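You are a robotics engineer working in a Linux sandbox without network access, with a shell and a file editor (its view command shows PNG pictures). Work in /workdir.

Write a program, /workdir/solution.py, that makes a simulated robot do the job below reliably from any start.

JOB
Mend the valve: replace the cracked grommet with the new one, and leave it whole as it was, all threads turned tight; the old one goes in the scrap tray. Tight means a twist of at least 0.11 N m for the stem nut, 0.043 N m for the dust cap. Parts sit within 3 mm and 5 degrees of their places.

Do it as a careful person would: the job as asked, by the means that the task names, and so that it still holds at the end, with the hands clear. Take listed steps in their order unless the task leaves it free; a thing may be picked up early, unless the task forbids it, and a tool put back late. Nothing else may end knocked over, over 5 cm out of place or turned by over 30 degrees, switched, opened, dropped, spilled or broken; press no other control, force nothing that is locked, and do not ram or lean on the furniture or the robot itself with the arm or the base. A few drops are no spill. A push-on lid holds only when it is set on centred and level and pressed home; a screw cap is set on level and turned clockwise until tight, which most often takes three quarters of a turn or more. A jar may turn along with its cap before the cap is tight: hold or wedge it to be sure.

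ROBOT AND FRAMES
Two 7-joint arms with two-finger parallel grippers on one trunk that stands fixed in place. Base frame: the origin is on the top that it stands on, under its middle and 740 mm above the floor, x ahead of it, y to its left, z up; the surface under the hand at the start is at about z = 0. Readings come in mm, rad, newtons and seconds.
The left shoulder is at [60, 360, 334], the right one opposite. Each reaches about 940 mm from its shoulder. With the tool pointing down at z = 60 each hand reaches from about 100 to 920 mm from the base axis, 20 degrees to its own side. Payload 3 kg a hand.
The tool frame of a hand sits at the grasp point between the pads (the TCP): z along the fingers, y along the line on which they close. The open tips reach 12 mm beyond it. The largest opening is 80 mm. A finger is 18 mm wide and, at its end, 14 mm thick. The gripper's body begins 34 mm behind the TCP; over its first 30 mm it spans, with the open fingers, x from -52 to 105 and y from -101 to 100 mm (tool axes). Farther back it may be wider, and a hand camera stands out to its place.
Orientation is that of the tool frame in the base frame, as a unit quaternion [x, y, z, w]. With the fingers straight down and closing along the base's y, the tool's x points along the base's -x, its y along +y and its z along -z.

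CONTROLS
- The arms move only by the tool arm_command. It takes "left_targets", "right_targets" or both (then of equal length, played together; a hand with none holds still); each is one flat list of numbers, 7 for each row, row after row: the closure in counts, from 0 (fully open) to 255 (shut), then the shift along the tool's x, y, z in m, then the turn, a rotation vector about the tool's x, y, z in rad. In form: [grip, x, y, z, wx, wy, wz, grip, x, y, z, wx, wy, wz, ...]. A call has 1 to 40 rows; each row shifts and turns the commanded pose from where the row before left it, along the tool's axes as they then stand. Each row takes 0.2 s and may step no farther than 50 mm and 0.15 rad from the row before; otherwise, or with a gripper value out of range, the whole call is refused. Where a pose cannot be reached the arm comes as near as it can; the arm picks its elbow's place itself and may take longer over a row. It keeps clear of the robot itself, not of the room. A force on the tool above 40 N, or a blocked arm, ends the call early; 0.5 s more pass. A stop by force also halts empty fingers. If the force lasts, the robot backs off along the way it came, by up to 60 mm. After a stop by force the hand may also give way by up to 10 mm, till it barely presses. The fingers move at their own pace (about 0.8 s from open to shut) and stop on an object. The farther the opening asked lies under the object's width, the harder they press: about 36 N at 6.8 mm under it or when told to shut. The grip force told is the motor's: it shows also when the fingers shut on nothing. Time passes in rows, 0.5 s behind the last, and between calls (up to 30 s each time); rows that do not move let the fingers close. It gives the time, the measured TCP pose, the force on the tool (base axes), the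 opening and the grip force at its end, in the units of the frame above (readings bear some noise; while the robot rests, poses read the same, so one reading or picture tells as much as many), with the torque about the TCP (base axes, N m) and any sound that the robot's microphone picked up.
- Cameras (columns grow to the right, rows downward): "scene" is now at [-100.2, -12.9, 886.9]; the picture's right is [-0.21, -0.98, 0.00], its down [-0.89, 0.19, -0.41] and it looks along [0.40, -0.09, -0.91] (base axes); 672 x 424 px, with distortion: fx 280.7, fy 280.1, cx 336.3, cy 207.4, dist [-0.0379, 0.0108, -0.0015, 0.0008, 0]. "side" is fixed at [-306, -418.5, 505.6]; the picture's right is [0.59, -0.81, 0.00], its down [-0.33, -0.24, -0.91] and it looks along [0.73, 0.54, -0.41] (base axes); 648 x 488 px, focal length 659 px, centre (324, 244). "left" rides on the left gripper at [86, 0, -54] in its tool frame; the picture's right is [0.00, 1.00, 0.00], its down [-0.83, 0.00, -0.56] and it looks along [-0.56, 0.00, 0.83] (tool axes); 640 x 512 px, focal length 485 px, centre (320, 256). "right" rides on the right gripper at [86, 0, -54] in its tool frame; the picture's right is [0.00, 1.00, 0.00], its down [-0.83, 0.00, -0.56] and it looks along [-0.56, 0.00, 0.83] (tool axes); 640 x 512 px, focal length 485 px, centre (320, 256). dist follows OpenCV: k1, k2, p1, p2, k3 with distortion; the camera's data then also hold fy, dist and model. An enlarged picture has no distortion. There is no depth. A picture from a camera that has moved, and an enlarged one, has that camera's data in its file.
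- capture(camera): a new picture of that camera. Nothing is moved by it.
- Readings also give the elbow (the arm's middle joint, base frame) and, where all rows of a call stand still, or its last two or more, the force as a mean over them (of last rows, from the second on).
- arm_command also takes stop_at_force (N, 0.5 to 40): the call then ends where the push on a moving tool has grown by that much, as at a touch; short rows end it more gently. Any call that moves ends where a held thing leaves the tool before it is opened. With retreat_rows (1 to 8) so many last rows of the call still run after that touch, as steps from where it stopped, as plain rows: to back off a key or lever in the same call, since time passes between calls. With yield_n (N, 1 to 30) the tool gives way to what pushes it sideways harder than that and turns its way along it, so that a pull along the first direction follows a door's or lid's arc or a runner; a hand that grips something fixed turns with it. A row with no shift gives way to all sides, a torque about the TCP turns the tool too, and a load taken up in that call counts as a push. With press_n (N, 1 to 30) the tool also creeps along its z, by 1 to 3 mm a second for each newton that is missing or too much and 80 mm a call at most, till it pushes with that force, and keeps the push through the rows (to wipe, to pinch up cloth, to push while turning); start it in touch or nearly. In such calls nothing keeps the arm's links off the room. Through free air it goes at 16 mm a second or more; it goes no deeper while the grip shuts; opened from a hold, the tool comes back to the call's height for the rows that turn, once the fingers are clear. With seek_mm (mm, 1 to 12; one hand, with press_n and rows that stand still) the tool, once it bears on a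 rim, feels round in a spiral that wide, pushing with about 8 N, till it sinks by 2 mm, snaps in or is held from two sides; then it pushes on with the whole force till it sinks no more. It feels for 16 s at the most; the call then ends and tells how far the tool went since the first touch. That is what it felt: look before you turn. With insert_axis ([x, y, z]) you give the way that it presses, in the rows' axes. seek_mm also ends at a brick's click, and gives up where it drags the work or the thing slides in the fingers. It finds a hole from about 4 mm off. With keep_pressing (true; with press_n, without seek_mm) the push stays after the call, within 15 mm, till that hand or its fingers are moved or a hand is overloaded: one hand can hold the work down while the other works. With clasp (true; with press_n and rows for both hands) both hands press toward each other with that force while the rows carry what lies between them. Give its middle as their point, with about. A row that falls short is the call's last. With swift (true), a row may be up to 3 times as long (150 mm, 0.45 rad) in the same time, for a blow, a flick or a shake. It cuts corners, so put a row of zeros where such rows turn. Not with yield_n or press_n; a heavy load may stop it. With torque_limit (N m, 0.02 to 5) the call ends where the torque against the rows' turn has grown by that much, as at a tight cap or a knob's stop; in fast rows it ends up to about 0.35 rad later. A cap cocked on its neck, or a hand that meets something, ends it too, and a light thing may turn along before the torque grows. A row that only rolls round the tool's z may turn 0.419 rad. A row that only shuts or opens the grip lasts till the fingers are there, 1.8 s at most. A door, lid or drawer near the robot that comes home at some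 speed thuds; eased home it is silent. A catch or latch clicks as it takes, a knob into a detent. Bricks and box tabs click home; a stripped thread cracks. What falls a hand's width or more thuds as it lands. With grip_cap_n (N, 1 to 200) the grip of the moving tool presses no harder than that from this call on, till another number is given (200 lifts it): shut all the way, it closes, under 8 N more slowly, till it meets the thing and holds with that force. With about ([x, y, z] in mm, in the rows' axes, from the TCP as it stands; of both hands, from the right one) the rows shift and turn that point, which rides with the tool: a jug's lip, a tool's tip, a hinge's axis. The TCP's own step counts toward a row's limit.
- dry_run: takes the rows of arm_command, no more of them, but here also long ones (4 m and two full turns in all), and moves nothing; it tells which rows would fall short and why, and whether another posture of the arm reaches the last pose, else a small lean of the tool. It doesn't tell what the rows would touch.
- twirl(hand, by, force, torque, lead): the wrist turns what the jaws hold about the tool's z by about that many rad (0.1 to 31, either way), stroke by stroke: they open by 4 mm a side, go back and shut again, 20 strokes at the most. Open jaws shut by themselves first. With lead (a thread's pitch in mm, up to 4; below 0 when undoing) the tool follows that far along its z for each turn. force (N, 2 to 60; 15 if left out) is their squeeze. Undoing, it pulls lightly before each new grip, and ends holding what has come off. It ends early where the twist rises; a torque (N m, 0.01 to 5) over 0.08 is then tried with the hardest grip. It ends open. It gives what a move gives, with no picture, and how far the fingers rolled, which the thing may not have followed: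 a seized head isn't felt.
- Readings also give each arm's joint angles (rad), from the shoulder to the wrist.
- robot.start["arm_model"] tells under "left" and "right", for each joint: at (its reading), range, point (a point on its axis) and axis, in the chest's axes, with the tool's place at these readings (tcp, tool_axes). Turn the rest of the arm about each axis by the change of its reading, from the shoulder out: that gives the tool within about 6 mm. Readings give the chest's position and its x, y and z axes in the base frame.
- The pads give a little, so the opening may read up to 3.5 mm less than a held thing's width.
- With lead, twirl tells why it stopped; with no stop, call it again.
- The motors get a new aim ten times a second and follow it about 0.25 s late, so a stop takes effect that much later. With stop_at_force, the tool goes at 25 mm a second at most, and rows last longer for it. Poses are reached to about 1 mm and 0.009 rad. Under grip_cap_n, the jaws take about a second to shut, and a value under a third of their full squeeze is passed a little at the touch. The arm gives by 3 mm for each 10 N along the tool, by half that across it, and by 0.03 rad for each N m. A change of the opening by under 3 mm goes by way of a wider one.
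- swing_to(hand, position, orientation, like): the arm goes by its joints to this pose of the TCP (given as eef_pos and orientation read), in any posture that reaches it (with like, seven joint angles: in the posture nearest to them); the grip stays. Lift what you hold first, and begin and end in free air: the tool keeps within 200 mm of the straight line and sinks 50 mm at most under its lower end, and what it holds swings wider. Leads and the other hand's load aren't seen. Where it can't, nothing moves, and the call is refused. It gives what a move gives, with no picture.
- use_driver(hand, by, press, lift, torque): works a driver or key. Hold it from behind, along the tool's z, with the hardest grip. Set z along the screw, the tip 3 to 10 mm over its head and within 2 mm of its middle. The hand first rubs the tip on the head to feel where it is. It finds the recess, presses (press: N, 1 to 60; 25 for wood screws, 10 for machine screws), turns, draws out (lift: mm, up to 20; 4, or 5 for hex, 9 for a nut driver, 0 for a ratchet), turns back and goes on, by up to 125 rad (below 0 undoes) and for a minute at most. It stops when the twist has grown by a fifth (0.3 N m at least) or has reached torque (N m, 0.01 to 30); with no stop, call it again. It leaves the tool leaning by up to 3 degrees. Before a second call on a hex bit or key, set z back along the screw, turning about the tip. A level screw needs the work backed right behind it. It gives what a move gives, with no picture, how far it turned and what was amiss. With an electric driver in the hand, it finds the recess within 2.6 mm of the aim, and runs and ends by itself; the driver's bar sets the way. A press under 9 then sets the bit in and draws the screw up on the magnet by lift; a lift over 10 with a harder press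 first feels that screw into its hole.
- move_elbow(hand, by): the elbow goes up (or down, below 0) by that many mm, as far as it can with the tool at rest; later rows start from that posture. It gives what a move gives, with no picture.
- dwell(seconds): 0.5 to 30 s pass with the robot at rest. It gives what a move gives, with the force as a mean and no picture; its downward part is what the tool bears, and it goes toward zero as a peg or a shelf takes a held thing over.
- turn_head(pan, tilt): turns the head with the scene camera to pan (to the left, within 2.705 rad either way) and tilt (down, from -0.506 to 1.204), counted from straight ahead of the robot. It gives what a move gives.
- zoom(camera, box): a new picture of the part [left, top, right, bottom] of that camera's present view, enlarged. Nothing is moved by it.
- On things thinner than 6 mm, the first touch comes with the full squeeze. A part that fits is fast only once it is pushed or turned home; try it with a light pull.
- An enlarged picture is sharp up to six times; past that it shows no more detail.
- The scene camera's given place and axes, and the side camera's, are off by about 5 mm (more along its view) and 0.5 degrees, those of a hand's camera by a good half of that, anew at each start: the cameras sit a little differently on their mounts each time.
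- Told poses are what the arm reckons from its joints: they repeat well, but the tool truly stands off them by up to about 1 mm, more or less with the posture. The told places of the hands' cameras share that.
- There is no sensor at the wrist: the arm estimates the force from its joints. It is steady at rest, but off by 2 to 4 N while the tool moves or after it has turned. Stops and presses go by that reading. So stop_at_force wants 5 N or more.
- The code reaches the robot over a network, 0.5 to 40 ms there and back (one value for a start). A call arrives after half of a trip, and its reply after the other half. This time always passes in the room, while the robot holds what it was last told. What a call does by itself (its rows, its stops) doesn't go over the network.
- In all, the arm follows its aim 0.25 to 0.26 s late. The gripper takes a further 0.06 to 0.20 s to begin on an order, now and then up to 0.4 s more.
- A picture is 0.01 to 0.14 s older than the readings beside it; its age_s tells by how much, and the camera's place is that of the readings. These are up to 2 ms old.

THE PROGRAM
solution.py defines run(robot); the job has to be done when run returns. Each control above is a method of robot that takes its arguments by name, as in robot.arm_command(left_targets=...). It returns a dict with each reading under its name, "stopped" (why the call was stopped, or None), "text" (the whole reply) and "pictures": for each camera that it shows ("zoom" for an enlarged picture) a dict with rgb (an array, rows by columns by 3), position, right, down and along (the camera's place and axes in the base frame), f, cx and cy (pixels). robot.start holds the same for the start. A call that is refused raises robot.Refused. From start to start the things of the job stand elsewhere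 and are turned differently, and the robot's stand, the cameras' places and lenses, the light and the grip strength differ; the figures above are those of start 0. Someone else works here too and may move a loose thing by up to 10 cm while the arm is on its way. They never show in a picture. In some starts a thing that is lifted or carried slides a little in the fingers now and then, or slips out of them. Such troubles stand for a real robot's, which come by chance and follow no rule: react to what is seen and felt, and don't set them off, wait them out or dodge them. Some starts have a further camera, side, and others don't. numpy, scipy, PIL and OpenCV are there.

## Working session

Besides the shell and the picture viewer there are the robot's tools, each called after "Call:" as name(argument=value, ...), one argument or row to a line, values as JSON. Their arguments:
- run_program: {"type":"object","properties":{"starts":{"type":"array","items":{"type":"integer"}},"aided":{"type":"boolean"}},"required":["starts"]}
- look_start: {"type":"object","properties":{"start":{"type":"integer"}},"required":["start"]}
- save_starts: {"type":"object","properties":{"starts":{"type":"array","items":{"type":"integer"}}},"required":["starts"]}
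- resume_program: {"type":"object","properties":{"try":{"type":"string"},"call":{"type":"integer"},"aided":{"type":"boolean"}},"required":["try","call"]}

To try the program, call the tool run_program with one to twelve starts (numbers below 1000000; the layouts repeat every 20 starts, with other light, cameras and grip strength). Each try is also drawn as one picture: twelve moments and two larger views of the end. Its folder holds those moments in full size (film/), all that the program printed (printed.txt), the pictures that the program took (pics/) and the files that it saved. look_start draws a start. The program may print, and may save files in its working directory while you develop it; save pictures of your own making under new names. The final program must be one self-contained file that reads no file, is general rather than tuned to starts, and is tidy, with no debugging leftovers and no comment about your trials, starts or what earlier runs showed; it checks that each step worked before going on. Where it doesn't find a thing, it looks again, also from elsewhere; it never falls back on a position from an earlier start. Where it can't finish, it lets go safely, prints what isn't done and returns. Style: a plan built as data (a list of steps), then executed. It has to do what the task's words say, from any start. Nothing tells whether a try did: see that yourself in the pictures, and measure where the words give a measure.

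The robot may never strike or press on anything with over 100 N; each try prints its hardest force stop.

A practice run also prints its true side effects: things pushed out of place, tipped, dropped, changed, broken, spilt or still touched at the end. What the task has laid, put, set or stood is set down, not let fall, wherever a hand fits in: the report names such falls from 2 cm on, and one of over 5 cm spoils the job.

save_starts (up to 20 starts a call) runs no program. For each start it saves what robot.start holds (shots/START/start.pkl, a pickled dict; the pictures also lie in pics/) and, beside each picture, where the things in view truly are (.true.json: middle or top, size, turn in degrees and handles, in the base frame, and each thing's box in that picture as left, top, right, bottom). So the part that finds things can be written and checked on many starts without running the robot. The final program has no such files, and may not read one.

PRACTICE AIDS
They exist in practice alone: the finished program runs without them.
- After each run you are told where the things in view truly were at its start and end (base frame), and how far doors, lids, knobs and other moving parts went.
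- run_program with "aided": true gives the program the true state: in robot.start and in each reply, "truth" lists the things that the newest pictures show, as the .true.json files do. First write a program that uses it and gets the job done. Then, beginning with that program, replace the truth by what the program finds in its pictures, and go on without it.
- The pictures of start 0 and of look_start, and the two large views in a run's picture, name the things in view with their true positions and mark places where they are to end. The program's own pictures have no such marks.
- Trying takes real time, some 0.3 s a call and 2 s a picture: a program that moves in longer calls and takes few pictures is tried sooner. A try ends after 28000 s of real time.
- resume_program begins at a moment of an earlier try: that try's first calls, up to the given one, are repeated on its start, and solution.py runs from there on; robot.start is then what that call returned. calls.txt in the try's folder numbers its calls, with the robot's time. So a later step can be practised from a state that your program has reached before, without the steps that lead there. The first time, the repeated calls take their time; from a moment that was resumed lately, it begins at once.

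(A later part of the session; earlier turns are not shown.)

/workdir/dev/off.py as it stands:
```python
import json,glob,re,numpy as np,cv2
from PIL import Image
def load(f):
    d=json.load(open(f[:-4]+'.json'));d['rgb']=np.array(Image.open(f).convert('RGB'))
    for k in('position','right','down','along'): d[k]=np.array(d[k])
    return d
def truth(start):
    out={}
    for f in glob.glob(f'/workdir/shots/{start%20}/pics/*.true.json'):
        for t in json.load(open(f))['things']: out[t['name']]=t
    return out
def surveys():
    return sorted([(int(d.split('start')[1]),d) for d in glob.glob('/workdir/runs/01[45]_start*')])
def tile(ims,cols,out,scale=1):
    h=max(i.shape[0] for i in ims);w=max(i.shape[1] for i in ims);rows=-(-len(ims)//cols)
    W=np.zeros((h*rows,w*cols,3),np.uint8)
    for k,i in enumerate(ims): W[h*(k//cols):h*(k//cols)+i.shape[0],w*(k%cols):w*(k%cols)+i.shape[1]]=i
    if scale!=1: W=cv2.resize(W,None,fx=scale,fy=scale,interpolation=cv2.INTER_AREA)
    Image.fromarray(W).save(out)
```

```bash
cd /workdir && cat src/b_see.py; cat dev/hooks.py dev/drop.py
```

```text
# ---------------------------------------------------------------- pictures

def disc(size):
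    return cv2.getStructuringElement(cv2.MORPH_ELLIPSE, (size, size))


def blobs(mask, least=1):
    """The pixels (column, row) of each patch of a mask, the largest first."""
    count, labels, stats, _ = cv2.connectedComponentsWithStats(mask.astype(np.uint8))
    order = sorted(range(1, count), key=lambda k: -stats[k, cv2.CC_STAT_AREA])
    return [np.argwhere(labels == k)[:, ::-1] for k in order if stats[k, cv2.CC_STAT_AREA] >= least]


class View:
    """A picture with its camera. mount is the camera's shift and turn off its told place."""

    def __init__(self, picture, mount=np.zeros(6)):
        told = np.array([picture["right"], picture["down"], picture["along"]], float).T
        self.picture = picture
        self.rgb = picture["rgb"]
        self.eye = np.asarray(picture["position"]) + told @ mount[:3]
        self.axes = told @ turn(mount[3:])
        self.focal = picture["f"]
        self.centre = np.array([picture["cx"], picture["cy"]]) - 0.5
        self.size = np.array(self.rgb.shape[1::-1])

    def project(self, points):
        local = (np.asarray(points) - self.eye) @ self.axes
        return self.centre + self.focal * local[..., :2] / np.maximum(local[..., 2:], 1)

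    def ground(self, pixels, z):
        """The points at height z that these pixels show."""
        flat = (np.asarray(pixels) - self.centre) / self.focal
        rays = flat @ self.axes[:, :2].T + self.axes[:, 2]
        return self.eye + rays * (z - self.eye[2]) / rays[..., 2:]

    def scale(self, point):
        """Pixels to the millimetre at that point."""
        return self.focal / np.linalg.norm(point - self.eye)

    def sample(self, mask, points):
        """The mask's value where the points show; nothing outside the picture."""
        pixels = np.moveaxis(self.project(points), -1, 0)
        return map_coordinates(mask.astype(np.uint8), pixels[::-1], order=0) > 0

    def cover(self, pixels):
        """The mask of all that lies between these pixels."""
        hull = cv2.convexHull(np.rint(pixels).astype(np.int32))
        return cv2.fillConvexPoly(np.zeros(self.rgb.shape[:2], np.uint8), hull, 1) > 0

    @cached_property
    def colours(self):
        """A mask for each colour of the job, with the grey of the table as the white balance."""
        rgb = cv2.GaussianBlur(self.rgb.astype(np.float32), (0, 0), 1.0) + 1
        value = rgb.max(2)
        dull = (rgb.min(2) > 0.75 * value) & (value > 0.8 * value.mean())
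        grey = np.median(rgb[dull], 0) if dull.mean() > 0.03 else np.full(3, value.mean(), np.float32)
        hue, saturation, value = cv2.split(cv2.cvtColor(rgb / grey, cv2.COLOR_RGB2HSV))

        def tint(middle, half, least):
            return (np.abs(wrap(hue - middle)) < half) & (saturation > least) & (value > 0.15)

        return {"red": tint(0, 12, 0.55), "brown": tint(18, 12, 0.35) & (value < 1.1),
                "wood": tint(28, 9, 0.35) & (value > 0.6), "gold": tint(43, 9, 0.55),
                "yellow": tint(48, 9, 0.7), "blue": tint(215, 25, 0.4),
                "black": (value < 0.5) & (saturation * value < 0.1),
                "grey": (saturation < 0.3) & (value > 0.3), "vivid": saturation * value > 0.2}

    @cached_property
    def slopes(self):
        """For each pixel: its edge's strength, and that times the cosine and sine of twice its direction."""
        smooth = cv2.GaussianBlur(np.sqrt(self.rgb.astype(np.float32) + 4), (0, 0), 1.2)
        across, down = cv2.Sobel(smooth, -1, 1, 0), cv2.Sobel(smooth, -1, 0, 1)
        return [part.sum(2) for part in (across ** 2 + down ** 2, across ** 2 - down ** 2, 2 * across * down)]

    def edges(self, blur):
        """The directions of the edges, faint ones counting like strong ones."""
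        strength, cosine, sine = self.slopes
        norm = cv2.dilate(strength, np.ones((5, 5))) + 12 * np.median(strength) + 0.05
        return cv2.GaussianBlur(np.dstack([cosine / norm, sine / norm]), (0, 0), max(blur, 0.7))

    @cached_property
    def bare(self):
        """The bare table: the largest patch without colour or edges."""
        strength = self.slopes[0]
        plain = (strength < max(1.5, 12 * np.median(strength))) & self.colours["grey"] & ~self.colours["vivid"]
        mask = np.zeros(plain.shape, np.uint8)
        for patch in blobs(cv2.erode(plain.astype(np.uint8), disc(7)))[:1]:
            mask[patch[:, 1], patch[:, 0]] = 1
        return cv2.dilate(mask, disc(11)) > 0


# ---------------------------------------------------------------- finding parts by their edges

def outline(view, part, pose):
    """The closed lines that a part shows: its silhouette first, then the near end and, if it is tipped, its flats."""
    def drawn(radius, z, corners=ROUND):
        return view.project(pose.middle + ring(radius, z - part.height / 2, corners) @ pose.axes.T)

    points = np.concatenate([drawn(*each) for each in part.rings])
    lines = [points[cv2.convexHull(points.astype(np.float32), returnPoints=False).ravel()]]
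    toward = (view.eye - pose.middle) / np.linalg.norm(view.eye - pose.middle)
    facing = pose.axes[:, 2] @ toward
    if abs(facing) > 0.15:
        end = -1 if facing > 0 else 0
        lines.append(drawn(*part.rings[end]))
        if part.bores[end]:
            lines.append(drawn(part.bores[end], part.rings[end][1]))
    if part.has_flats and 20 < pose.tilt < 160:
        low, high = (drawn(*each) for each in part.rings[-2:])
        shown = ring(1, 0, 6) @ turn(Z, 30) @ pose.axes.T @ toward > 0.2
        lines += [np.array([low[k - 1], low[k], high[k], high[k - 1]]) for k in np.flatnonzero(shown)]
    return lines


def stencil(view, part, pose):
    """Pixels along the outline, and the weights with which the edges there count toward a match."""
    pixels, steps = [], []
    for line in outline(view, part, pose):
        line = np.append(line, line[:1], 0) @ [1, 1j]
        way = np.append(0, np.cumsum(np.abs(np.diff(line))))
        even = np.interp(np.linspace(0, way[-1], 161), way, line)
        pixels.append((even[1:] + even[:-1]) / 2)
        steps.append(np.diff(even))
    pixels, steps = np.concatenate(pixels), np.concatenate(steps)
    weights = -steps ** 2 / (np.abs(steps) + 1e-9) / np.abs(steps).sum()
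    return np.stack([pixels.real, pixels.imag], 1), np.stack([weights.real, weights.imag], 1)


def agreement(view, edges, part, pose):
    pixels, weights = stencil(view, part, pose)
    return sum(map_coordinates(edges[..., k], pixels.T[::-1], order=1) @ weights[:, k] for k in (0, 1))


def slide(view, edges, part, pose, reach):
    """Shift a pose, level and by up to reach, to where its outline meets the most edges."""
    pixels, weights = stencil(view, part, pose)
    pixels = np.rint(pixels).astype(int)
    corner = pixels.min(0)
    size = pixels.max(0) - corner + 1
    pattern = np.zeros((size[1], size[0], 2), np.float32)
    np.add.at(pattern, (pixels[:, 1] - corner[1], pixels[:, 0] - corner[0]), weights)
    margin = int(reach * view.scale(pose.middle)) + 1
    cut = np.float32([[1, 0, margin - corner[0]], [0, 1, margin - corner[1]]])
    window = cv2.warpAffine(edges, cut, tuple(int(side) for side in size + 2 * margin))
    _, score, _, best = cv2.minMaxLoc(cv2.matchTemplate(window, pattern, cv2.TM_CCORR))
    return Pose(view.ground(view.project(pose.middle) + best - margin, pose.middle[2]), pose.axes, score)


def polish(views, part, pose, shifts, turns=()):
    """The pose near the given one that fits all views best, free to shift along and turn about the given axes."""
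    def moved(by):
        swing = sum((5 * amount * axis for amount, axis in zip(by[len(shifts):], turns)), np.zeros(3))
        return Pose(pose.middle + by[:len(shifts)] @ np.array(shifts), turn(swing) @ pose.axes)

    def misfit(by, edges):
        return -np.mean([agreement(view, each, part, moved(by)) for view, each in zip(views, edges)])

    count = len(shifts) + len(turns)
    by = np.zeros(count)
    for blur, step in ((0.3, 0.6), (0.12, 0.25)):
        edges = [view.edges(blur * view.scale(pose.middle)) for view in views]
        options = {"initial_simplex": by + step * np.eye(count + 1, count), "xatol": 0.02, "fatol": 1e-3}
        best = minimize(misfit, by, (edges,), method="Nelder-Mead", options=options)
        by = best.x
    found = moved(by)
    found.score = -best.fun
    return found


def tinted(view, part, pose):
    """The share of the part's silhouette that has its colour."""
    inside = view.cover(outline(view, part, pose)[0])
    return (view.colours[part.colour] & inside).sum() / max(inside.sum(), 1)


def recognise(view, part, guesses, reach, shifts=(X, Y), turns=(), least=0.22):
    """The pose of the part near one of the guesses, or None if the picture does not show it there."""
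    edges = view.edges(0.35 * view.scale(guesses[0].middle))
    rough = sorted((slide(view, edges, part, guess, reach) for guess in guesses), key=lambda pose: -pose.score)
    likely = islice((pose for pose in rough if tinted(view, part, pose) > 0.3), 3)
    found = [polish([view], part, pose, shifts, (*turns, Z) if part.has_flats or 45 < pose.tilt < 135 else turns)
             for pose in likely]
    return max((pose for pose in found if pose.score > least), key=lambda pose: pose.score, default=None)


def triangulate(views, part, sightings):
    """The pose of a part that was sighted in two views, or None if they do not both show it well."""
    if apart(views[0].eye, views[1].eye) < 40:
        return None
    rays = np.array([sightings[0].middle - views[0].eye, views[1].eye - sightings[1].middle]).T
    middle = views[0].eye + rays[:, 0] * np.linalg.lstsq(rays, views[1].eye - views[0].eye, rcond=None)[0][0]
    edges = [view.edges(0.35 * view.scale(middle)) for view in views]

    def best(ways, turns):
        guesses = sorted((Pose(middle, axes) for axes in ways),
                         key=lambda pose: -sum(slide(*each, part, pose, 2).score for each in zip(views, edges)))
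        pose = max((polish(views, part, pose, (X, Y, Z), turns) for pose in guesses[:3]), key=lambda pose: pose.score)
        return replace(pose, score=np.mean([polish([view], part, pose, (X, Y)).score for view in views]))

    level, leaning = best(level_ways(part), (Z,)), best(leaning_ways(part), (X, Y, Z))
    pose = leaning if leaning.score > level.score + 0.04 else level
    floor = floor_under(part, pose)
    if floor < 2:
        pose.middle[2] -= floor
    return pose if pose.score > 0.39 and floor > -5 else None


def find_strays(view, beside):
    """Points over the small things that the view shows whole on the bare table, beside a given place."""
    whole = (patch for patch in blobs(~view.bare, 400) if np.all((patch > 0) & (patch < view.size - 1)))
    patches = (view.ground(patch, 7) for patch in whole)
    small = (patch.mean(0) for patch in patches if all(10 < side < 34 for side in np.ptp(patch, axis=0)[:2]))
    return [middle + ring(9, 8, 8) for middle in small if apart(middle, beside) > 20]


# ---------------------------------------------------------------- finding the large things

def find_valve(view):
    """The stem's axis: a red cap over a blue vise that has bare table round it, unlike its printed pictures."""
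    def likeness(point):
        vise = np.concatenate([ring(radius, 20) for radius in (30, 38, 46)]) + at_height(point, 0)
        round_it = np.concatenate([ring(radius, 0) for radius in (85, 95)]) + at_height(point, 0)
        return view.sample(view.colours["blue"], vise).mean() * view.sample(view.bare, round_it).mean()

    caps = [view.ground(patch.mean(0), CAP.seat + CAP.height / 2) for patch in blobs(view.colours["red"], 12)]
    best = max(caps, key=likeness, default=None)
    return best if best is not None and likeness(best) > 0.25 else None


def find_vise(view, valve):
    """Points all over the top of the vise, turned so that its plate covers the most blue and runs along its edges."""
    foot, plate = at_height(valve, 0), slab(*VISE[0])
    yaw = max(range(0, 360, 3), key=lambda yaw: view.sample(view.colours["blue"], foot + plate @ turn(Z, yaw).T).mean())
    around = foot + (plate * [1.15, 1.15, 1]) @ turn(Z, yaw).T
    around = np.concatenate([around + [x, y, 0] for x, y in product(range(-2, 2), repeat=2)])
    edge = cv2.minAreaRect(around[view.sample(view.colours["blue"], around), :2].astype(np.float32))[2]
    return foot + np.concatenate([slab(*box) for box in VISE]) @ turn(Z, yaw + np.clip(wrap(edge - yaw, 90), -6, 6)).T


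def find_block(view):
    """The middle of the small round wooden block on whose peg the new grommet waits."""
    def likeness(point):
        def share(mask, radius, z):
            return view.sample(mask, at_height(point, 0) + ring(radius, z)).mean()

        wood = view.colours["wood"]
        if share(view.bare, 40, 0) == 0 or share(wood, 6, PEG_SHOULDER + NEW.height) > 0.5:
            return 0
        return share(wood, 19, BOARD) - share(wood, 40, 0)

    woods = [view.ground(cv2.minEnclosingCircle(patch)[0], BOARD) for patch in blobs(view.colours["wood"], 100)]
    best = max(woods, key=likeness, default=None)
    return best if best is not None and likeness(best) > 0.7 else None


def find_leaflet(view, valve):
    """Points all over the leaflet that leans back behind the valve: the bare table ends at the shade along its foot."""
    def placed(points, pose):
        sheet = points + np.outer(leaflet_height(points[:, 0]), Z)
        return at_height(valve[:2] + pose[:2], 0) + sheet @ turn(Z, pose[2]).T

    def misfit(pose):
        return np.mean(view.sample(view.bare, placed(foot, pose)) == covered)

    half, shade = LEAFLET_SIZE[1] / 2, 8
    foot = slab(-30, 30, half + 40, 0)[::3]
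    covered = (foot[:, 0] > -shade) & (np.abs(foot[:, 1]) < half)
    best, span = np.array([160, 0, 0]), np.array([110, 200, 28])
    for count in (25, 9, 9):
        best, span = min(product(*np.linspace(best - span, best + span, count).T), key=misfit), span * 3 / count
    return placed(slab(0, LEAFLET_SIZE[0], half + 2, 0), best)


def find_tray(view):
    """The middle of the yellow tray and its axes, x along its length; the score is the share of it in view."""
    for patch in blobs(cv2.morphologyEx(view.colours["yellow"].astype(np.uint8), cv2.MORPH_OPEN, disc(3)), 300)[:1]:
        middle, size, angle = cv2.minAreaRect(view.ground(patch, TRAY_RIM)[:, :2].astype(np.float32))
        share = min(max(size) / TRAY_SIZE[0], min(size) / TRAY_SIZE[1])
        if share > 0.35:
            return Pose(at_height(middle, TRAY_FLOOR), turn(Z, angle if size[0] > size[1] else angle + 90), share)
    return None




# ======================= development hooks (not part of the final program)
import builtins as _b, functools as _ft, json as _json, traceback as _tb
np.set_printoptions(precision=2, suppress=True, linewidth=250)
_log = open('log.txt', 'w'); _S = {'truth': {}, 'n': 0, 'depth': 0, 'call': 0}
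def _L(*a): _b.print('  ' * _S['depth'] + ' '.join(str(x) for x in a), file=_log, flush=True)
def print(*a): _L('PRINT', *a); _b.print(*[str(x)[:150] for x in a])
def _fmt(x):
    if isinstance(x, Part): return x.name
    if isinstance(x, Pose): return f'<{x.middle} tilt {x.tilt:.1f} spin {x.spin:.0f} s {x.score:.2f}>'
    if isinstance(x, Stance): return f'[{x.point} yaw {x.yaw:.0f} lean {np.round(x.lean)}]'
    if isinstance(x, float): return f'{x:.2f}'
    if isinstance(x, tuple): return '(' + ' '.join(_fmt(y) for y in x) + ')'
    if isinstance(x, (np.ndarray, int, str, bool, np.bool_)) or x is None: return str(x)[:80]
    return type(x).__name__
class _Spy:
    def __init__(s, r): s.r = r; s.start = r.start; s.Refused = r.Refused
    def __getattr__(s, name):
        def call(**kw):
            rep = getattr(s.r, name)(**kw); _S['call'] += 1
            for t in rep.get('truth', []) or []:
                key = (*[int(x) for x in t.get('centre', t.get('top'))], int(t.get('yaw', 0)), t.get('tilt'))
                if _S['truth'].get(t['name']) != key: _S.setdefault('new', {})[t['name']] = key
                _S['truth'][t['name']] = key
            if name == 'swing_to': _L('SWING', np.array(rep[kw['hand'] + '_joint angles']) - kw['like'], np.array(rep[kw['hand'] + '_eef_pos']) - kw['position'], rep['stopped'])
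            if name == 'dry_run' and 'short' in rep['text']: _L('DRY', rep['text'].split('(',1)[-1][:70])
            if name == 'arm_command':
                side = 'left' if 'left_targets' in kw else 'right'
                R = Rotation.from_quat(rep[side + '_orientation']).as_matrix()
                e = Rotation.from_matrix(R @ np.diag([-1., 1, -1])).as_euler('ZYX', degrees=True)
                extra = [l for l in rep['text'].split('\n') if not l.startswith(('left', 'right', 'chest', 'head', 'time', 'stops so far', 'stopped in'))]
                _L(f"#{_S['call']} {side[0]} t{rep['time']:.0f} n{len(kw[side + '_targets']) // 7}", np.array(rep[side + '_eef_pos']), np.round(e, 1), 'w', rep[side + '_width'], 'ff', rep[side + '_finger_force'],
                   'F', np.round(rep[side + '_wrist_force']).astype(int), 'T', rep[side + '_torque'][2], 'q3 %.1f q4 %.2f' % tuple(rep[side + '_joint angles'][2:4]), 'STOP ' + rep['stopped'][:110] if rep['stopped'] else '', extra or '', _S.pop('new', ''))
                _S['q'] = rep[side + '_joint angles']
            return rep
        return call
def _wrap(fn):
    @_ft.wraps(fn)
    def w(self, *a, **k):
        _S['job'] = self; _L('>', fn.__name__, *[_fmt(x) for x in a]); _S['depth'] += 1
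        try: r = fn(self, *a, **k)
        except Trouble as t: _L('!!', t); raise
        finally: _S['depth'] -= 1
        if r is not None: _L('<', fn.__name__, _fmt(r))
        if fn.__name__ == 'see_in_hand' and isinstance(r, Pose): _L('INHAND', a[0].name, (r.middle - self.arm.point) @ self.arm.axes - [0, 0, a[0].hold - a[0].height / 2], f'tilt {r.tilt:.1f} s {r.score:.2f}', 'true', (lambda t: t and ((np.array(t[:3]) - self.arm.point) @ self.arm.axes - [0, 0, a[0].hold - a[0].height / 2], t[4]))(_S['truth'].get(a[0].name)))
        if fn.__name__ == 'sight_valve': _L('CAL', self.arm.side, self.valve, self.arm.camera.mount)
        return r
    return w
_map = {}
for _n, _f in list(vars(Job).items()):
    if callable(_f) and _n not in ('__init__', 'holds', 'tops', 'regrip', 'grasps', 'righted', 'map_bench', 'yaw_on_stem', 'stroke', 'comes_loose', 'check_hold', 'in_tray', 'within_reach', 'parking', 'go_over', 'untwist', 'roomiest'): _map[_f] = _wrap(_f); setattr(Job, _n, _map[_f])
PLAN = [Step(s.words, s.part, tuple(_map[a] for a in s.actions)) for s in PLAN]
_rec = recognise
def recognise(view, part, guesses, *a, **k):
    r = _rec(view, part, guesses, *a, **k)
    im = (255 * (view.rgb / 255.) ** .7).astype('u1')
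    p = r or guesses[0]
    for q in outline(view, part, p): cv2.polylines(im, [np.int32(q * 16)], True, (0, 255, 0) if r else (255, 0, 255), 1, cv2.LINE_AA, 4)
    h = int(max(40, min(200, (18 if r else 30) * view.scale(p.middle))))
    im = cv2.resize(cv2.getRectSubPix(im, (2 * h, 2 * h), tuple(float(x) for x in view.project(p.middle))), (240, 240), interpolation=cv2.INTER_AREA)
    cv2.putText(im, f"{_S['call']} {part.name[-6:]} {p.score:.2f}", (3, 14), 0, 0.5, (255, 255, 0), 1)
    _S['n'] += 1; cv2.imwrite(f"fit_{_S['n']:03d}.jpg", im[..., ::-1])
    if _S.get('job'): _a = _S['job'].arm; import pickle; pickle.dump(dict(picture={k: v for k, v in view.picture.items() if k != 'rgb'}, jpg=cv2.imencode('.jpg', view.rgb, [1, 97])[1], mount=_a.camera.mount, point=_a.point, axes=_a.axes, width=_a.width, opening=_a.opening, part=part.name, truth=_S['truth'].get(part.name), valve=_S['job'].valve), open(f"fit_{_S['n']:03d}.pkl", 'wb'))
    _L('REC', _S['call'], part.name, _fmt(r), 'true', _S['truth'].get(part.name))
    return r
_run = run
def run(robot):
    try:
        _run(_Spy(robot))
    except Exception: _L(_tb.format_exc()); _b.print(_tb.format_exc()[-400:])

# ---- drops on purpose
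_send, _carry = Arm.send, carry_out
def carry_out(job, step):
    _S.setdefault('rng', np.random.default_rng(int(job.robot.start['pictures']['scene']['rgb'].sum()) + SEED))
    _S['left'] = _S['rng'].uniform(10, 230)
    return _carry(job, step)
def send(self, rows, **o):
    job = _S.get('job')
    if job and job.held and self.opening == 0 and not o and _S.get('left', -1) > 0:
        for k, r in enumerate(rows):
            _S['left'] -= 1000 * np.linalg.norm(r[1:4])
            if _S['left'] <= 0:
                rows = [list(r) for r in rows + self.row() * 5]
                for r in rows[max(0, k - 1):k + 2]: r[0] = round(255 * (1 - (job.held.width + 4) / 80))
                print('DROP', job.held.name); _S['dropped'] = job.held.name
                break
    return _send(self, rows, **o)
Arm.send = send
_search = Job.search
def search(self, part):
    try: _search(self, part)
    finally: _L('PRINT found', part.name, 'stem' if part in self.on_stem else _fmt(self.loose.get(part)), 'true', _S['truth'].get(part.name), 'valve', np.round(self.valve[:2]))
Job.search = search
_b_print = print
def print(*a): _L('PRINT', *a)
SEED = 0
ATTEMPTS = 3
_identify, _look_round = Job.identify, Job.look_round
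def look_round(self): _S['looks'] = 0; return _look_round(self)
def identify(self, part, spots):
    _S['looks'] = _S.get('looks', 0) + 1
    if _S['looks'] > 9: raise Trouble('cut')
    _identify(self, part, spots); _S['looks'] = 0
Job.identify, Job.look_round = identify, look_round
```

```bash
cd /workdir && tail -n 70 runs/036_start40/log.txt | cut -c1-220; echo; echo ======; tail -n 50 runs/036_start35/log.txt | cut -c1-220
```

```text
      > go_to_bare_spot stem nut [ 450. -195.    0.] 14.35 -20.00
        #509 r t698 n3 [ 449.8 -195.2  128.1] [113.   -0.1   0.1] w 16.6 ff 12.4 F [-1  0  0] T -0.27 q3 -0.1 q4 2.65   {'stem nut': (450, -195, 123, -157, 90)}
      < go_to_bare_spot [[ 450.   -195.     14.35] yaw 113 lean [18.  8.  0.]]
      #511 r t700 n3 [ 450.9 -193.9   39.2] [112.9 -20.    0. ] w 16.6 ff 12.2 F [0 1 0] T -0.14 q3 0.2 q4 2.53   {'stem nut': (450, -192, 35, -146, 70)}
      > lower stem nut [[ 450.   -195.     14.35] yaw 113 lean [18.  8.  0.]]
        #512 r t701 n4 [ 449.4 -196.2   18.2] [112.7 -20.    0.1] w 16.6 ff 11.8 F [2 2 0] T -0.19 q3 0.2 q4 2.51   {'stem nut': (449, -195, 14, -146, 70)}
        #513 r t704 n16 [ 450.1 -195.    14.8] [113.1 -20.   -0. ] w 16.6 ff 11.7 F [ 0 -1  0] T 0.2 q3 0.2 q4 2.50 STOP stopped in row 11 (right hand): the force on the tool changed by as much as was asked; the commande
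        #514 r t704 n1 [ 450.2 -195.    15.6] [113.1 -20.   -0. ] w 16.6 ff 12.3 F [ 0 -2 -1] T 0.0 q3 0.2 q4 2.51   {'stem nut': (449, -194, 11, -146, 70)}
        > let_go stem nut
          #515 r t705 n1 [ 450.1 -195.    15.5] [113.1 -20.   -0. ] w 25.6 ff 0.1 F [ 0 -1 -1] T 0.04 q3 0.2 q4 2.51   {'stem nut': (448, -190, 8, -157, 90)}
          #516 r t706 n3 [ 449.8 -194.8   40.5] [113.1 -19.9   0. ] w 25.6 ff 0.0 F [ 0  0 -3] T -0.12 q3 0.2 q4 2.54   
      > identify stem nut list
        > go_to_see stem nut [ 449.47 -193.74    7.5 ]
          #518 r t708 n3 [ 458.5 -215.7  128.2] [113.   0.   0.] w 25.6 ff 0.0 F [-2  0 -1] T -0.21 q3 -0.1 q4 2.65   
        REC 519 stem nut <[ 448.12 -190.27    7.5 ] tilt 90.1 spin -27 s 0.49> true (448, -190, 8, -157, 90)
        > go_to_see stem nut [ 448.12 -190.27    7.5 ]
          #521 r t714 n12 [ 426.9 -198.7  127.5] [23.1 -0.  -0.4] w 25.6 ff 0.1 F [ 0 -2 -1] T 0.24 q3 -0.1 q4 2.73   
        REC 522 stem nut <[ 447.92 -190.43    7.5 ] tilt 89.5 spin -173 s 0.59> true (448, -190, 8, -157, 90)
    > seize stem nut
      > grasp stem nut
      < grasp [[ 448.06 -190.29   11.5 ] yaw -66 lean [0. 0. 0.]]
      #524 r t722 n12 [ 447.6 -190.8  127.9] [-66.6   0.4   0. ] w 25.6 ff 0.0 F [-3 -1 -5] T 0.25 q3 -0.1 q4 2.66   
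      > see_loose stem nut 30
        REC 525 stem nut <[ 448.04 -189.88    7.5 ] tilt 90.0 spin -157 s 0.50> true (448, -190, 8, -157, 90)
      < see_loose <[ 448.04 -189.88    7.5 ] tilt 90.0 spin -157 s 0.50>
      > grasp stem nut
      < grasp [[ 448.04 -189.88   11.5 ] yaw 113 lean [0. 0. 0.]]
      #527 r t727 n23 [ 448.  -190.2  128.6] [113.7  -0.1  -0.1] w 25.6 ff 0.0 F [-1  0  2] T 0.17 q3 0.1 q4 2.65   
      #528 r t728 n3 [ 448.6 -189.3   41.4] [113.1   0.3   0.3] w 25.6 ff 0.1 F [-4  0  1] T 0.16 q3 -0.0 q4 2.61   
      > see_loose stem nut 6
        REC 529 stem nut <[ 448.07 -190.24    7.5 ] tilt 90.0 spin -157 s 0.40> true (448, -190, 8, -157, 90)
      < see_loose <[ 448.07 -190.24    7.5 ] tilt 90.0 spin -157 s 0.40>
      > close_on stem nut [[ 448.07 -190.24   11.5 ] yaw 113 lean [0. 0. 0.]] 15 -0.00
        #530 r t729 n1 [ 447.8 -190.5   26.8] [113.4  -0.1  -0.2] w 25.6 ff 0.0 F [0 0 3] T 0.07 q3 0.0 q4 2.61   
        #531 r t730 n3 [ 447.8 -190.4   14.8] [113.5   0.   -0.2] w 25.6 ff 0.0 F [-2  0 -1] T 0.06 q3 0.0 q4 2.60   
        #532 r t732 n11 [ 448.2 -190.3   12.6] [113.    0.   -0.2] w 25.6 ff 0.0 F [ 0 -2  0] T -0.03 q3 0.0 q4 2.60 STOP stopped in row 7 (right hand): the force on the tool changed by as much as was asked; the commande
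        #533 r t733 n1 [ 448.1 -190.3   12.6] [113.    0.   -0.2] w 25.6 ff 0.0 F [ 0 -2  0] T -0.03 q3 0.0 q4 2.60   
        #534 r t734 n1 [ 448.5 -190.4   12.7] [112.8  -0.1   0.1] w 16.6 ff 12.2 F [ 0 -5  0] T -0.15 q3 0.0 q4 2.59   
      #535 r t736 n5 [ 448.5 -190.3   42.3] [112.8  -0.1   0.1] w 16.6 ff 12.0 F [ 2  0 -1] T -0.36 q3 0.0 q4 2.62   {'stem nut': (448, -190, 37, -157, 90)}
    < seize [[ 448.07 -190.24   11.5 ] yaw 113 lean [0. 0. 0.]]
    > stand_in_the_open stem nut [[ 448.07 -190.24   11.5 ] yaw 113 lean [0. 0. 0.]]
      > go_to_bare_spot stem nut [ 450. -195.    0.] 14.35 -20.00
        #537 r t737 n3 [ 449.  -194.5  128.4] [112.8  -0.1   0.1] w 16.6 ff 12.0 F [ 2 -2 -1] T -0.22 q3 0.0 q4 2.65   {'stem nut': (449, -194, 123, -157, 90)}
      < go_to_bare_spot [[ 450.   -195.     14.35] yaw 113 lean [18.  8.  0.]]
      #539 r t738 n3 [ 451.1 -194.9   39.9] [113.4 -19.9  -0.1] w 16.6 ff 12.5 F [ 3  1 -2] T -0.16 q3 0.2 q4 2.54   {'stem nut': (450, -193, 36, -146, 70)}
      > lower stem nut [[ 450.   -195.     14.35] yaw 113 lean [18.  8.  0.]]
        #540 r t740 n4 [ 450.2 -195.2   17.7] [112.8 -19.8  -0. ] w 16.6 ff 12.4 F [ 1 -1 -3] T -0.18 q3 0.3 q4 2.52   {'stem nut': (449, -193, 13, -146, 70)}
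        #541 r t742 n15 [ 449.9 -195.7   14.7] [112.9 -20.3  -0.1] w 16.6 ff 12.6 F [ 0 -1  3] T 0.18 q3 0.3 q4 2.51 STOP stopped in row 9 (right hand): the force on the tool changed by as much as was asked; the commande
        #542 r t743 n1 [ 450.  -195.7   15.6] [112.9 -20.3  -0.1] w 16.6 ff 12.3 F [0 0 0] T 0.1 q3 0.3 q4 2.52   {'stem nut': (449, -194, 11, -146, 70)}
        > let_go stem nut
          #543 r t744 n1 [ 450.  -195.7   15.6] [112.9 -20.3  -0.1] w 25.6 ff 0.0 F [ 0 -1  0] T 0.07 q3 0.3 q4 2.52   {'stem nut': (447, -189, 8, -157, 90)}
          #544 r t745 n3 [ 449.1 -195.8   40.9] [112.9 -20.3  -0.1] w 25.6 ff 0.1 F [0 0 0] T 0.01 q3 0.3 q4 2.55   
      > identify stem nut list
        > go_to_see stem nut [ 449.47 -193.74    7.5 ]
          #546 r t746 n3 [ 458.5 -214.9  127.9] [112.8   0.1   0.2] w 25.6 ff 0.1 F [-1  1  1] T 0.0 q3 -0.0 q4 2.65   
        REC 547 stem nut <[ 446.63 -189.42    7.5 ] tilt 90.0 spin -158 s 0.48> true (447, -189, 8, -157, 90)
        > go_to_see stem nut [ 446.63 -189.42    7.5 ]
          #549 r t751 n12 [ 423.  -199.   127.8] [-156.9   -0.1   -0. ] w 25.6 ff 0.0 F [ 1 -2  2] T -0.03 q3 0.1 q4 2.74   
        REC 550 stem nut <[ 447.05 -188.62    7.5 ] tilt 89.4 spin -190 s 0.54> true (447, -189, 8, -157, 90)
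    !! the stem nut does not stand up
  !! the stem nut does not stand up
PRINT take the stem nut off: the stem nut does not stand up
> regroup None
  > empty_hand
    #551 r t757 n1 [ 422.9 -199.1  127.7] [-157.2   -0.2   -0. ] w 35.6 ff 0.0 F [ 1 -2  2] T 0.08 q3 0.1 q4 2.74   
> withdraw None
  #552 r t759 n6 [ 421.7 -199.8  270.4] [-157.2    0.4   -0. ] w 35.6 ff 0.0 F [ 0 -1  2] T -0.09 q3 0.0 q4 2.65   
  #553 r t760 n3 [ 421.6 -200.   380.3] [-157.2    0.3    0.1] w 35.6 ff 0.1 F [-1 -2  0] T 0.02 q3 0.0 q4 2.45   
  #554 r t765 n23 [ 430.5 -500.1  380.1] [24.2  0.1  0. ] w 35.6 ff 0.1 F [-1  0  0] T 0.18 q3 0.1 q4 2.44   
PRINT Not done: take the stem nut off; take the seat washer off; lay the cracked grommet in the scrap tray; fit the new grommet; fit the seat washer; screw the stem nut tight; screw the dust cap tight; see that the crack

======
      #852 r t1145 n10 [164.6 134.1 128. ] [167.8  -0.1  -0.1] w 22.3 ff 0.1 F [4 2 1] T 0.22 q3 0.1 q4 2.38   
      > see_loose dust cap 30
        REC 853 dust cap <[166.7  133.15   6.35] tilt 90.0 spin 79 s 0.67> true (166, 133, 6, 79, 90)
      < see_loose <[166.7  133.15   6.35] tilt 90.0 spin 79 s 0.67>
      > grasp dust cap
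      < grasp [[167.27 133.04  12.88] yaw -11 lean [ 2. 10.  0.]]
      #855 r t1150 n23 [167.3 133.1 127.8] [-11.9  -0.2  -0.4] w 22.3 ff 0.0 F [2 1 0] T -0.04 q3 -0.4 q4 2.38   
      #856 r t1151 n3 [167.4 133.8  43.4] [-11.   10.2   0.3] w 22.3 ff 0.0 F [2 0 1] T 0.02 q3 -0.2 q4 2.32   
      > see_loose dust cap 6
        REC 857 dust cap <[165.76 133.42   6.35] tilt 90.0 spin 78 s 0.47> true (166, 133, 6, 79, 90)
      < see_loose <[165.76 133.42   6.35] tilt 90.0 spin 78 s 0.47>
      > close_on dust cap [[166.33 133.31  12.88] yaw -11 lean [ 2. 10.  0.]] 15 0.00
        #858 r t1152 n1 [166.3 132.5  28. ] [-11.   10.   -0.2] w 22.3 ff 0.0 F [2 0 1] T 0.2 q3 -0.1 q4 2.30   
        #859 r t1153 n3 [166.9 133.2  16.4] [-11.7  10.   -0.2] w 22.3 ff 0.1 F [0 1 0] T 0.04 q3 -0.1 q4 2.29   
        #860 r t1156 n12 [166.2 133.5  14.4] [-11.5  10.   -0.1] w 22.3 ff 0.0 F [1 0 0] T -0.04 q3 -0.1 q4 2.29 STOP stopped in row 9 (right hand): the force on the tool changed by as much as was asked; the commanded po
        #861 r t1156 n1 [166.2 133.6  14.4] [-11.5  10.   -0.1] w 22.3 ff 0.1 F [1 0 0] T -0.06 q3 -0.1 q4 2.29   
        #862 r t1158 n1 [165.8 133.5  14.5] [-11.4  10.1   0.4] w 11.3 ff 15.7 F [ 0 -1  0] T -0.16 q3 -0.1 q4 2.29   {'dust cap': (166, 133, 6, 80, 90)}
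      #863 r t1160 n5 [166.5 133.4  44.8] [-11.4  10.1   0.4] w 11.3 ff 15.5 F [-1  0 -2] T -0.35 q3 -0.1 q4 2.32   {'dust cap': (167, 133, 37, 80, 90)}
    < seize [[166.33 133.31  12.88] yaw -11 lean [ 2. 10.  0.]]
    > stand_in_the_open dust cap [[166.33 133.31  12.88] yaw -11 lean [ 2. 10.  0.]]
      > go_to_bare_spot dust cap [140.  95.   0.] 14.65 -20.00
        #865 r t1161 n3 [159.2 134.5 127.5] [-11.3  -0.3   0.1] w 11.3 ff 15.5 F [ 0 -1 -1] T -0.11 q3 -0.4 q4 2.38   {'dust cap': (161, 134, 120, 56, 80)}
      < go_to_bare_spot [[160.   135.    14.65] yaw -11 lean [ -4. -20.   0.]]
      #867 r t1163 n3 [160.1 135.5  41.1] [-11.7 -19.8   0.1] w 11.3 ff 15.7 F [ 0 -1 -1] T -0.16 q3 -0.5 q4 2.33   {'dust cap': (164, 134, 34, 29, 61)}
      > lower dust cap [[160.   135.    14.65] yaw -11 lean [ -4. -20.   0.]]
        #868 r t1164 n4 [159.9 134.8  17.6] [-11.  -20.   -0.1] w 11.3 ff 15.6 F [-1 -2  0] T 0.01 q3 -0.5 q4 2.31   {'dust cap': (164, 133, 11, 29, 60)}
        #869 r t1166 n14 [159.8 134.5  15.2] [-11.  -20.   -0.1] w 11.3 ff 16.2 F [2 0 0] T -0.12 q3 -0.4 q4 2.30 STOP stopped in row 8 (right hand): the force on the tool changed by as much as was asked; the commanded p
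        #870 r t1167 n1 [159.6 134.7  16.4] [-11.  -20.   -0.1] w 11.3 ff 16.0 F [1 0 0] T -0.13 q3 -0.4 q4 2.30   {'dust cap': (164, 133, 9, 29, 60)}
        > let_go dust cap
          #871 r t1168 n1 [159.5 134.7  16.3] [-11.  -20.   -0.1] w 22.3 ff 0.1 F [2 0 0] T -0.13 q3 -0.4 q4 2.30   {'dust cap': (166, 133, 6, 79, 90)}
          #872 r t1169 n3 [159.8 134.6  41.3] [-11.1 -19.9  -0. ] w 22.3 ff 0.1 F [ 1  0 -1] T -0.25 q3 -0.5 q4 2.33   
      > identify dust cap list
        > go_to_see dust cap [162.71 134.45   6.5 ]
          SWING [-0.24  0.    0.24  0.    0.   -0.   -0.  ] [0.  0.  0.1] None
          #875 r t1171 n3 [139.2 139.7 127.6] [-11.   -0.4  -0.2] w 22.3 ff 0.1 F [ 1  1 -2] T -0.24 q3 -0.3 q4 2.38   
        REC 876 dust cap <[165.88 133.66   6.5 ] tilt 88.3 spin -236 s 0.59> true (166, 133, 6, 79, 90)
        > go_to_see dust cap [165.88 133.66   6.5 ]
          #878 r t1175 n12 [161.9 111.  128.3] [78.8  0.1  0.2] w 22.3 ff 0.1 F [1 2 0] T 0.12 q3 -0.1 q4 2.46   
        REC 879 dust cap <[165.99 133.32   6.5 ] tilt 92.1 spin -166 s 0.62> true (166, 133, 6, 79, 90)
    !! the dust cap does not stand up
  !! the dust cap does not stand up
PRINT screw the dust cap tight: the dust cap does not stand up
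> regroup None
  > empty_hand
    #880 r t1179 n1 [161.9 110.9 128.2] [78.7  0.1  0.2] w 32.4 ff 0.1 F [ 2  2 -1] T 0.14 q3 -0.1 q4 2.46   
> withdraw None
  #881 r t1180 n6 [161.4 110.1 270.2] [78.7 -0.3 -0.2] w 32.4 ff 0.0 F [ 4  2 -2] T 0.03 q3 -0.1 q4 2.38   
  #882 r t1182 n3 [162.  110.7 380. ] [78.7  0.   0.2] w 32.4 ff 0.0 F [ 2  3 -1] T -0.07 q3 -0.2 q4 2.20   
  #883 r t1186 n17 [ 429.4 -499.7  382.3] [24.6  0.2  0. ] w 32.4 ff 0.1 F [1 2 0] T -0.07 q3 -0.9 q4 2.39   
PRINT Not done: screw the dust cap tight; see that the cracked grommet is in the tray
```

```bash
cd /workdir && grep -E "< grasp|go_to_bare_spot|PRINT|CAL|DRY" runs/036_start40/log.txt | cut -c1-170 | head -120; cat dev/t12.py; cat dev/t5.py
```

```text
CAL right [250.25 100.2   96.5 ] [-2.59  0.03  5.12  0.19  0.11  0.01]
  > go_to_bare_spot dust cap [250.25 100.2   96.5 ] 13
  < go_to_bare_spot [[160.  90.  13.] yaw -6 lean [0. 0. 0.]]
      PRINT DROP dust cap
PRINT take the dust cap off: the dust cap is not between the fingers
  PRINT found dust cap <[160.33  91.21   6.5 ] tilt 0.0 spin 4 s 0.66> true (160, 91, 7, 60, 0) valve [250. 100.]
      < grasp [[160.33  91.21  13.  ] yaw 10 lean [0. 0. 0.]]
      < grasp [[160.05  91.3   13.  ] yaw 10 lean [0. 0. 0.]]
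  > go_to_bare_spot dust cap [250.25 100.2   96.5 ] 13
  < go_to_bare_spot [[175.  15.  13.] yaw 40 lean [0. 0. 0.]]
  > go_to_bare_spot stem nut [250.25 100.2   96.5 ] 15
    PRINT DROP stem nut
  < go_to_bare_spot [[210. -55.  15.] yaw 150 lean [0. 0. 0.]]
PRINT take the stem nut off: the stem nut does not sit right between the fingers
  PRINT found stem nut <[162.5  -21.97   7.5 ] tilt 90.0 spin -28 s 0.46> true (163, -22, 8, -28, 90) valve [250. 100.]
      < grasp [[163.23 -20.61  14.18] yaw 62 lean [-22.  12.   0.]]
      < grasp [[162.88 -20.8   14.18] yaw 62 lean [-22.  12.   0.]]
      > go_to_bare_spot stem nut [135.  90.   0.] 15.30 42.00
      < go_to_bare_spot [[155.  135.   15.3] yaw 169 lean [ -8. -41.   0.]]
      < grasp [[161.15 133.43  12.88] yaw -10 lean [ 2. 10.  0.]]
      < grasp [[160.82 133.44  12.88] yaw -9 lean [ 2. 10.  0.]]
      > go_to_bare_spot stem nut [135.  90.   0.] 15.19 -20.00
      < go_to_bare_spot [[155.   135.    15.19] yaw -11 lean [ -4. -20.   0.]]
      < grasp [[164.88 133.12  12.88] yaw -9 lean [ 2. 10.  0.]]
      < grasp [[164.71 133.18  12.88] yaw -9 lean [ 2. 10.  0.]]
      > go_to_bare_spot stem nut [135.  90.   0.] 15.19 -20.00
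      < go_to_bare_spot [[155.   135.    15.19] yaw -11 lean [ -4. -20.   0.]]
      < grasp [[165.74 133.75  12.88] yaw -9 lean [ 2. 10.  0.]]
      < grasp [[165.58 134.    12.88] yaw -9 lean [ 2. 10.  0.]]
      > go_to_bare_spot stem nut [135.  90.   0.] 15.19 -20.00
      < go_to_bare_spot [[155.   135.    15.19] yaw -11 lean [ -4. -20.   0.]]
      < grasp [[165.07 132.52  12.88] yaw -8 lean [ 1. 10.  0.]]
      < grasp [[164.73 132.77  12.88] yaw -9 lean [ 1. 10.  0.]]
      > go_to_bare_spot stem nut [135.  90.   0.] 15.19 -20.00
      < go_to_bare_spot [[155.   135.    15.19] yaw -11 lean [ -4. -20.   0.]]
PRINT take the stem nut off: the stem nut does not stand up
  PRINT found stem nut <[164.22 132.88   7.5 ] tilt 90.0 spin 80 s 0.46> true (164, 133, 8, 80, 90) valve [250. 100.]
      < grasp [[164.78 132.78  12.88] yaw -10 lean [ 2. 10.  0.]]
      < grasp [[164.56 132.99  12.88] yaw -10 lean [ 2. 10.  0.]]
      > go_to_bare_spot stem nut [145.  70.   0.] 15.19 -20.00
      < go_to_bare_spot [[ 385.   -180.     15.19] yaw 119 lean [17. 10.  0.]]
      < grasp [[ 381.11 -171.56   11.5 ] yaw 119 lean [0. 0. 0.]]
      < grasp [[ 381.36 -171.92   11.5 ] yaw 120 lean [0. 0. 0.]]
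      > go_to_bare_spot stem nut [ 450. -195.    0.] 14.35 -20.00
      < go_to_bare_spot [[ 450.   -195.     14.35] yaw 113 lean [18.  8.  0.]]
      < grasp [[ 447.62 -189.06   11.5 ] yaw 113 lean [0. 0. 0.]]
      < grasp [[ 447.66 -189.42   11.5 ] yaw 113 lean [0. 0. 0.]]
      > go_to_bare_spot stem nut [ 450. -195.    0.] 14.35 -20.00
      < go_to_bare_spot [[ 450.   -195.     14.35] yaw 113 lean [18.  8.  0.]]
      < grasp [[ 447.48 -189.31   11.5 ] yaw 114 lean [0. 0. 0.]]
      < grasp [[ 447.33 -189.28   11.5 ] yaw 114 lean [0. 0. 0.]]
      > go_to_bare_spot stem nut [ 450. -195.    0.] 14.35 -20.00
      < go_to_bare_spot [[ 450.   -195.     14.35] yaw 113 lean [18.  8.  0.]]
      < grasp [[ 448.06 -190.29   11.5 ] yaw -66 lean [0. 0. 0.]]
      < grasp [[ 448.04 -189.88   11.5 ] yaw 113 lean [0. 0. 0.]]
      > go_to_bare_spot stem nut [ 450. -195.    0.] 14.35 -20.00
      < go_to_bare_spot [[ 450.   -195.     14.35] yaw 113 lean [18.  8.  0.]]
PRINT take the stem nut off: the stem nut does not stand up
PRINT Not done: take the stem nut off; take the seat washer off; lay the cracked grommet in the scrap tray; fit the new grommet; fit the seat washer; screw the stem nut t
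import sys,pickle;sys.path.insert(0,'dev')
from off import *
exec(open('final.py').read())
np.set_printoptions(precision=0,suppress=True)
def make(d,last=-1):
    heads=[f for f in sorted(glob.glob(d+'/pics/*zoom.png'),key=lambda f:int(f.split('/')[-1].split('_')[0])) if json.load(open(f[:-4]+'.json'))['position'][2]>700]
    log=open(d+'/log.txt').read();m=re.search(r'CAL (\w+) \[([^\]]*)\]',log);V=np.array(m[2].split(),float)
    R=type('R',(),dict(start=pickle.load(open('shots/0/start.pkl','rb')),dry_run=lambda s,**k:{'text':''}))();R.start.setdefault('stopped',None)
    j=Job(R)
    if m[1]=='left': j.arm,j.idle=j.idle,j.arm
    v=View(load(heads[1]));j.head.mount[:3]=(V-find_valve(v))@v.axes;j.valve=V
    v=j.head.view(load(heads[last]));j.block,j.tray=find_block(v),find_tray(v);j.map_bench(v);j.on_stem={OLD}
    return j,v
if __name__=='__main__':
  ims=[]
  for a in sys.argv[1:]:
    d,x,y=a.split(',');j,v=make(d);P=np.array([float(x),float(y),0]);j.loose[WASHER]=standing(WASHER,P,0)
    s=2;xs=np.arange(-130,130,1/s);G=np.stack([*np.meshgrid(-xs,-xs,indexing='ij'),np.zeros((len(xs),)*2)],-1)+P;q=v.project(G).astype('f4');m=cv2.remap(v.rgb,q[...,0],q[...,1],1)
    T=j.tops(WASHER)
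    for p in T[apart(T,P)<190]: cv2.circle(m,tuple(int(u) for u in ((130-(p-P)[:2])*s)[::-1]),1,[int(x) for x in cv2.applyColorMap(np.uint8([[min(255,p[2]*2)]]),cv2.COLORMAP_JET)[0,0,::-1]],-1)
    ims.append(m)
    try: g=j.grasp(WASHER);print(d,g.point,round(g.yaw),round(g.lean@g.axes[:,1]),round(clearance(T,g,29)))
    except Trouble as t: print(d,t)
  tile(ims,3,'pics/a.png')
import sys;sys.path.insert(0,'dev')
from off import *
exec(open('final.py').read())
ims=[]
for a in sys.argv[1:]:
    d=a.split('/pics')[0]
    f=sorted(glob.glob(d+'/pics/*zoom.png'))[1]
    v=View(load(f));V=find_valve(v)
    if a!=d: v=View(load(a))
    G=find_block(v);B=Bench(v,V,G,[type("A",(),dict(shoulder=np.array([60,y,334]))) for y in (360,-360)]);print(d,V,G,find_tray(v).score)
    m=v.rgb.copy()
    for p in B.free: cv2.circle(m,tuple(int(x) for x in v.project(p)),0,(0,255,0))
    for p in B.tops: cv2.circle(m,tuple(int(x) for x in v.project(p*[1,1,0])),1,[int(x) for x in cv2.applyColorMap(np.uint8([[min(255,p[2]*2)]]),cv2.COLORMAP_JET)[0,0,::-1]])
    ims.append(m)
tile(ims,min(len(ims),3),'pics/a.png',1 if len(ims)<3 else .9)
```

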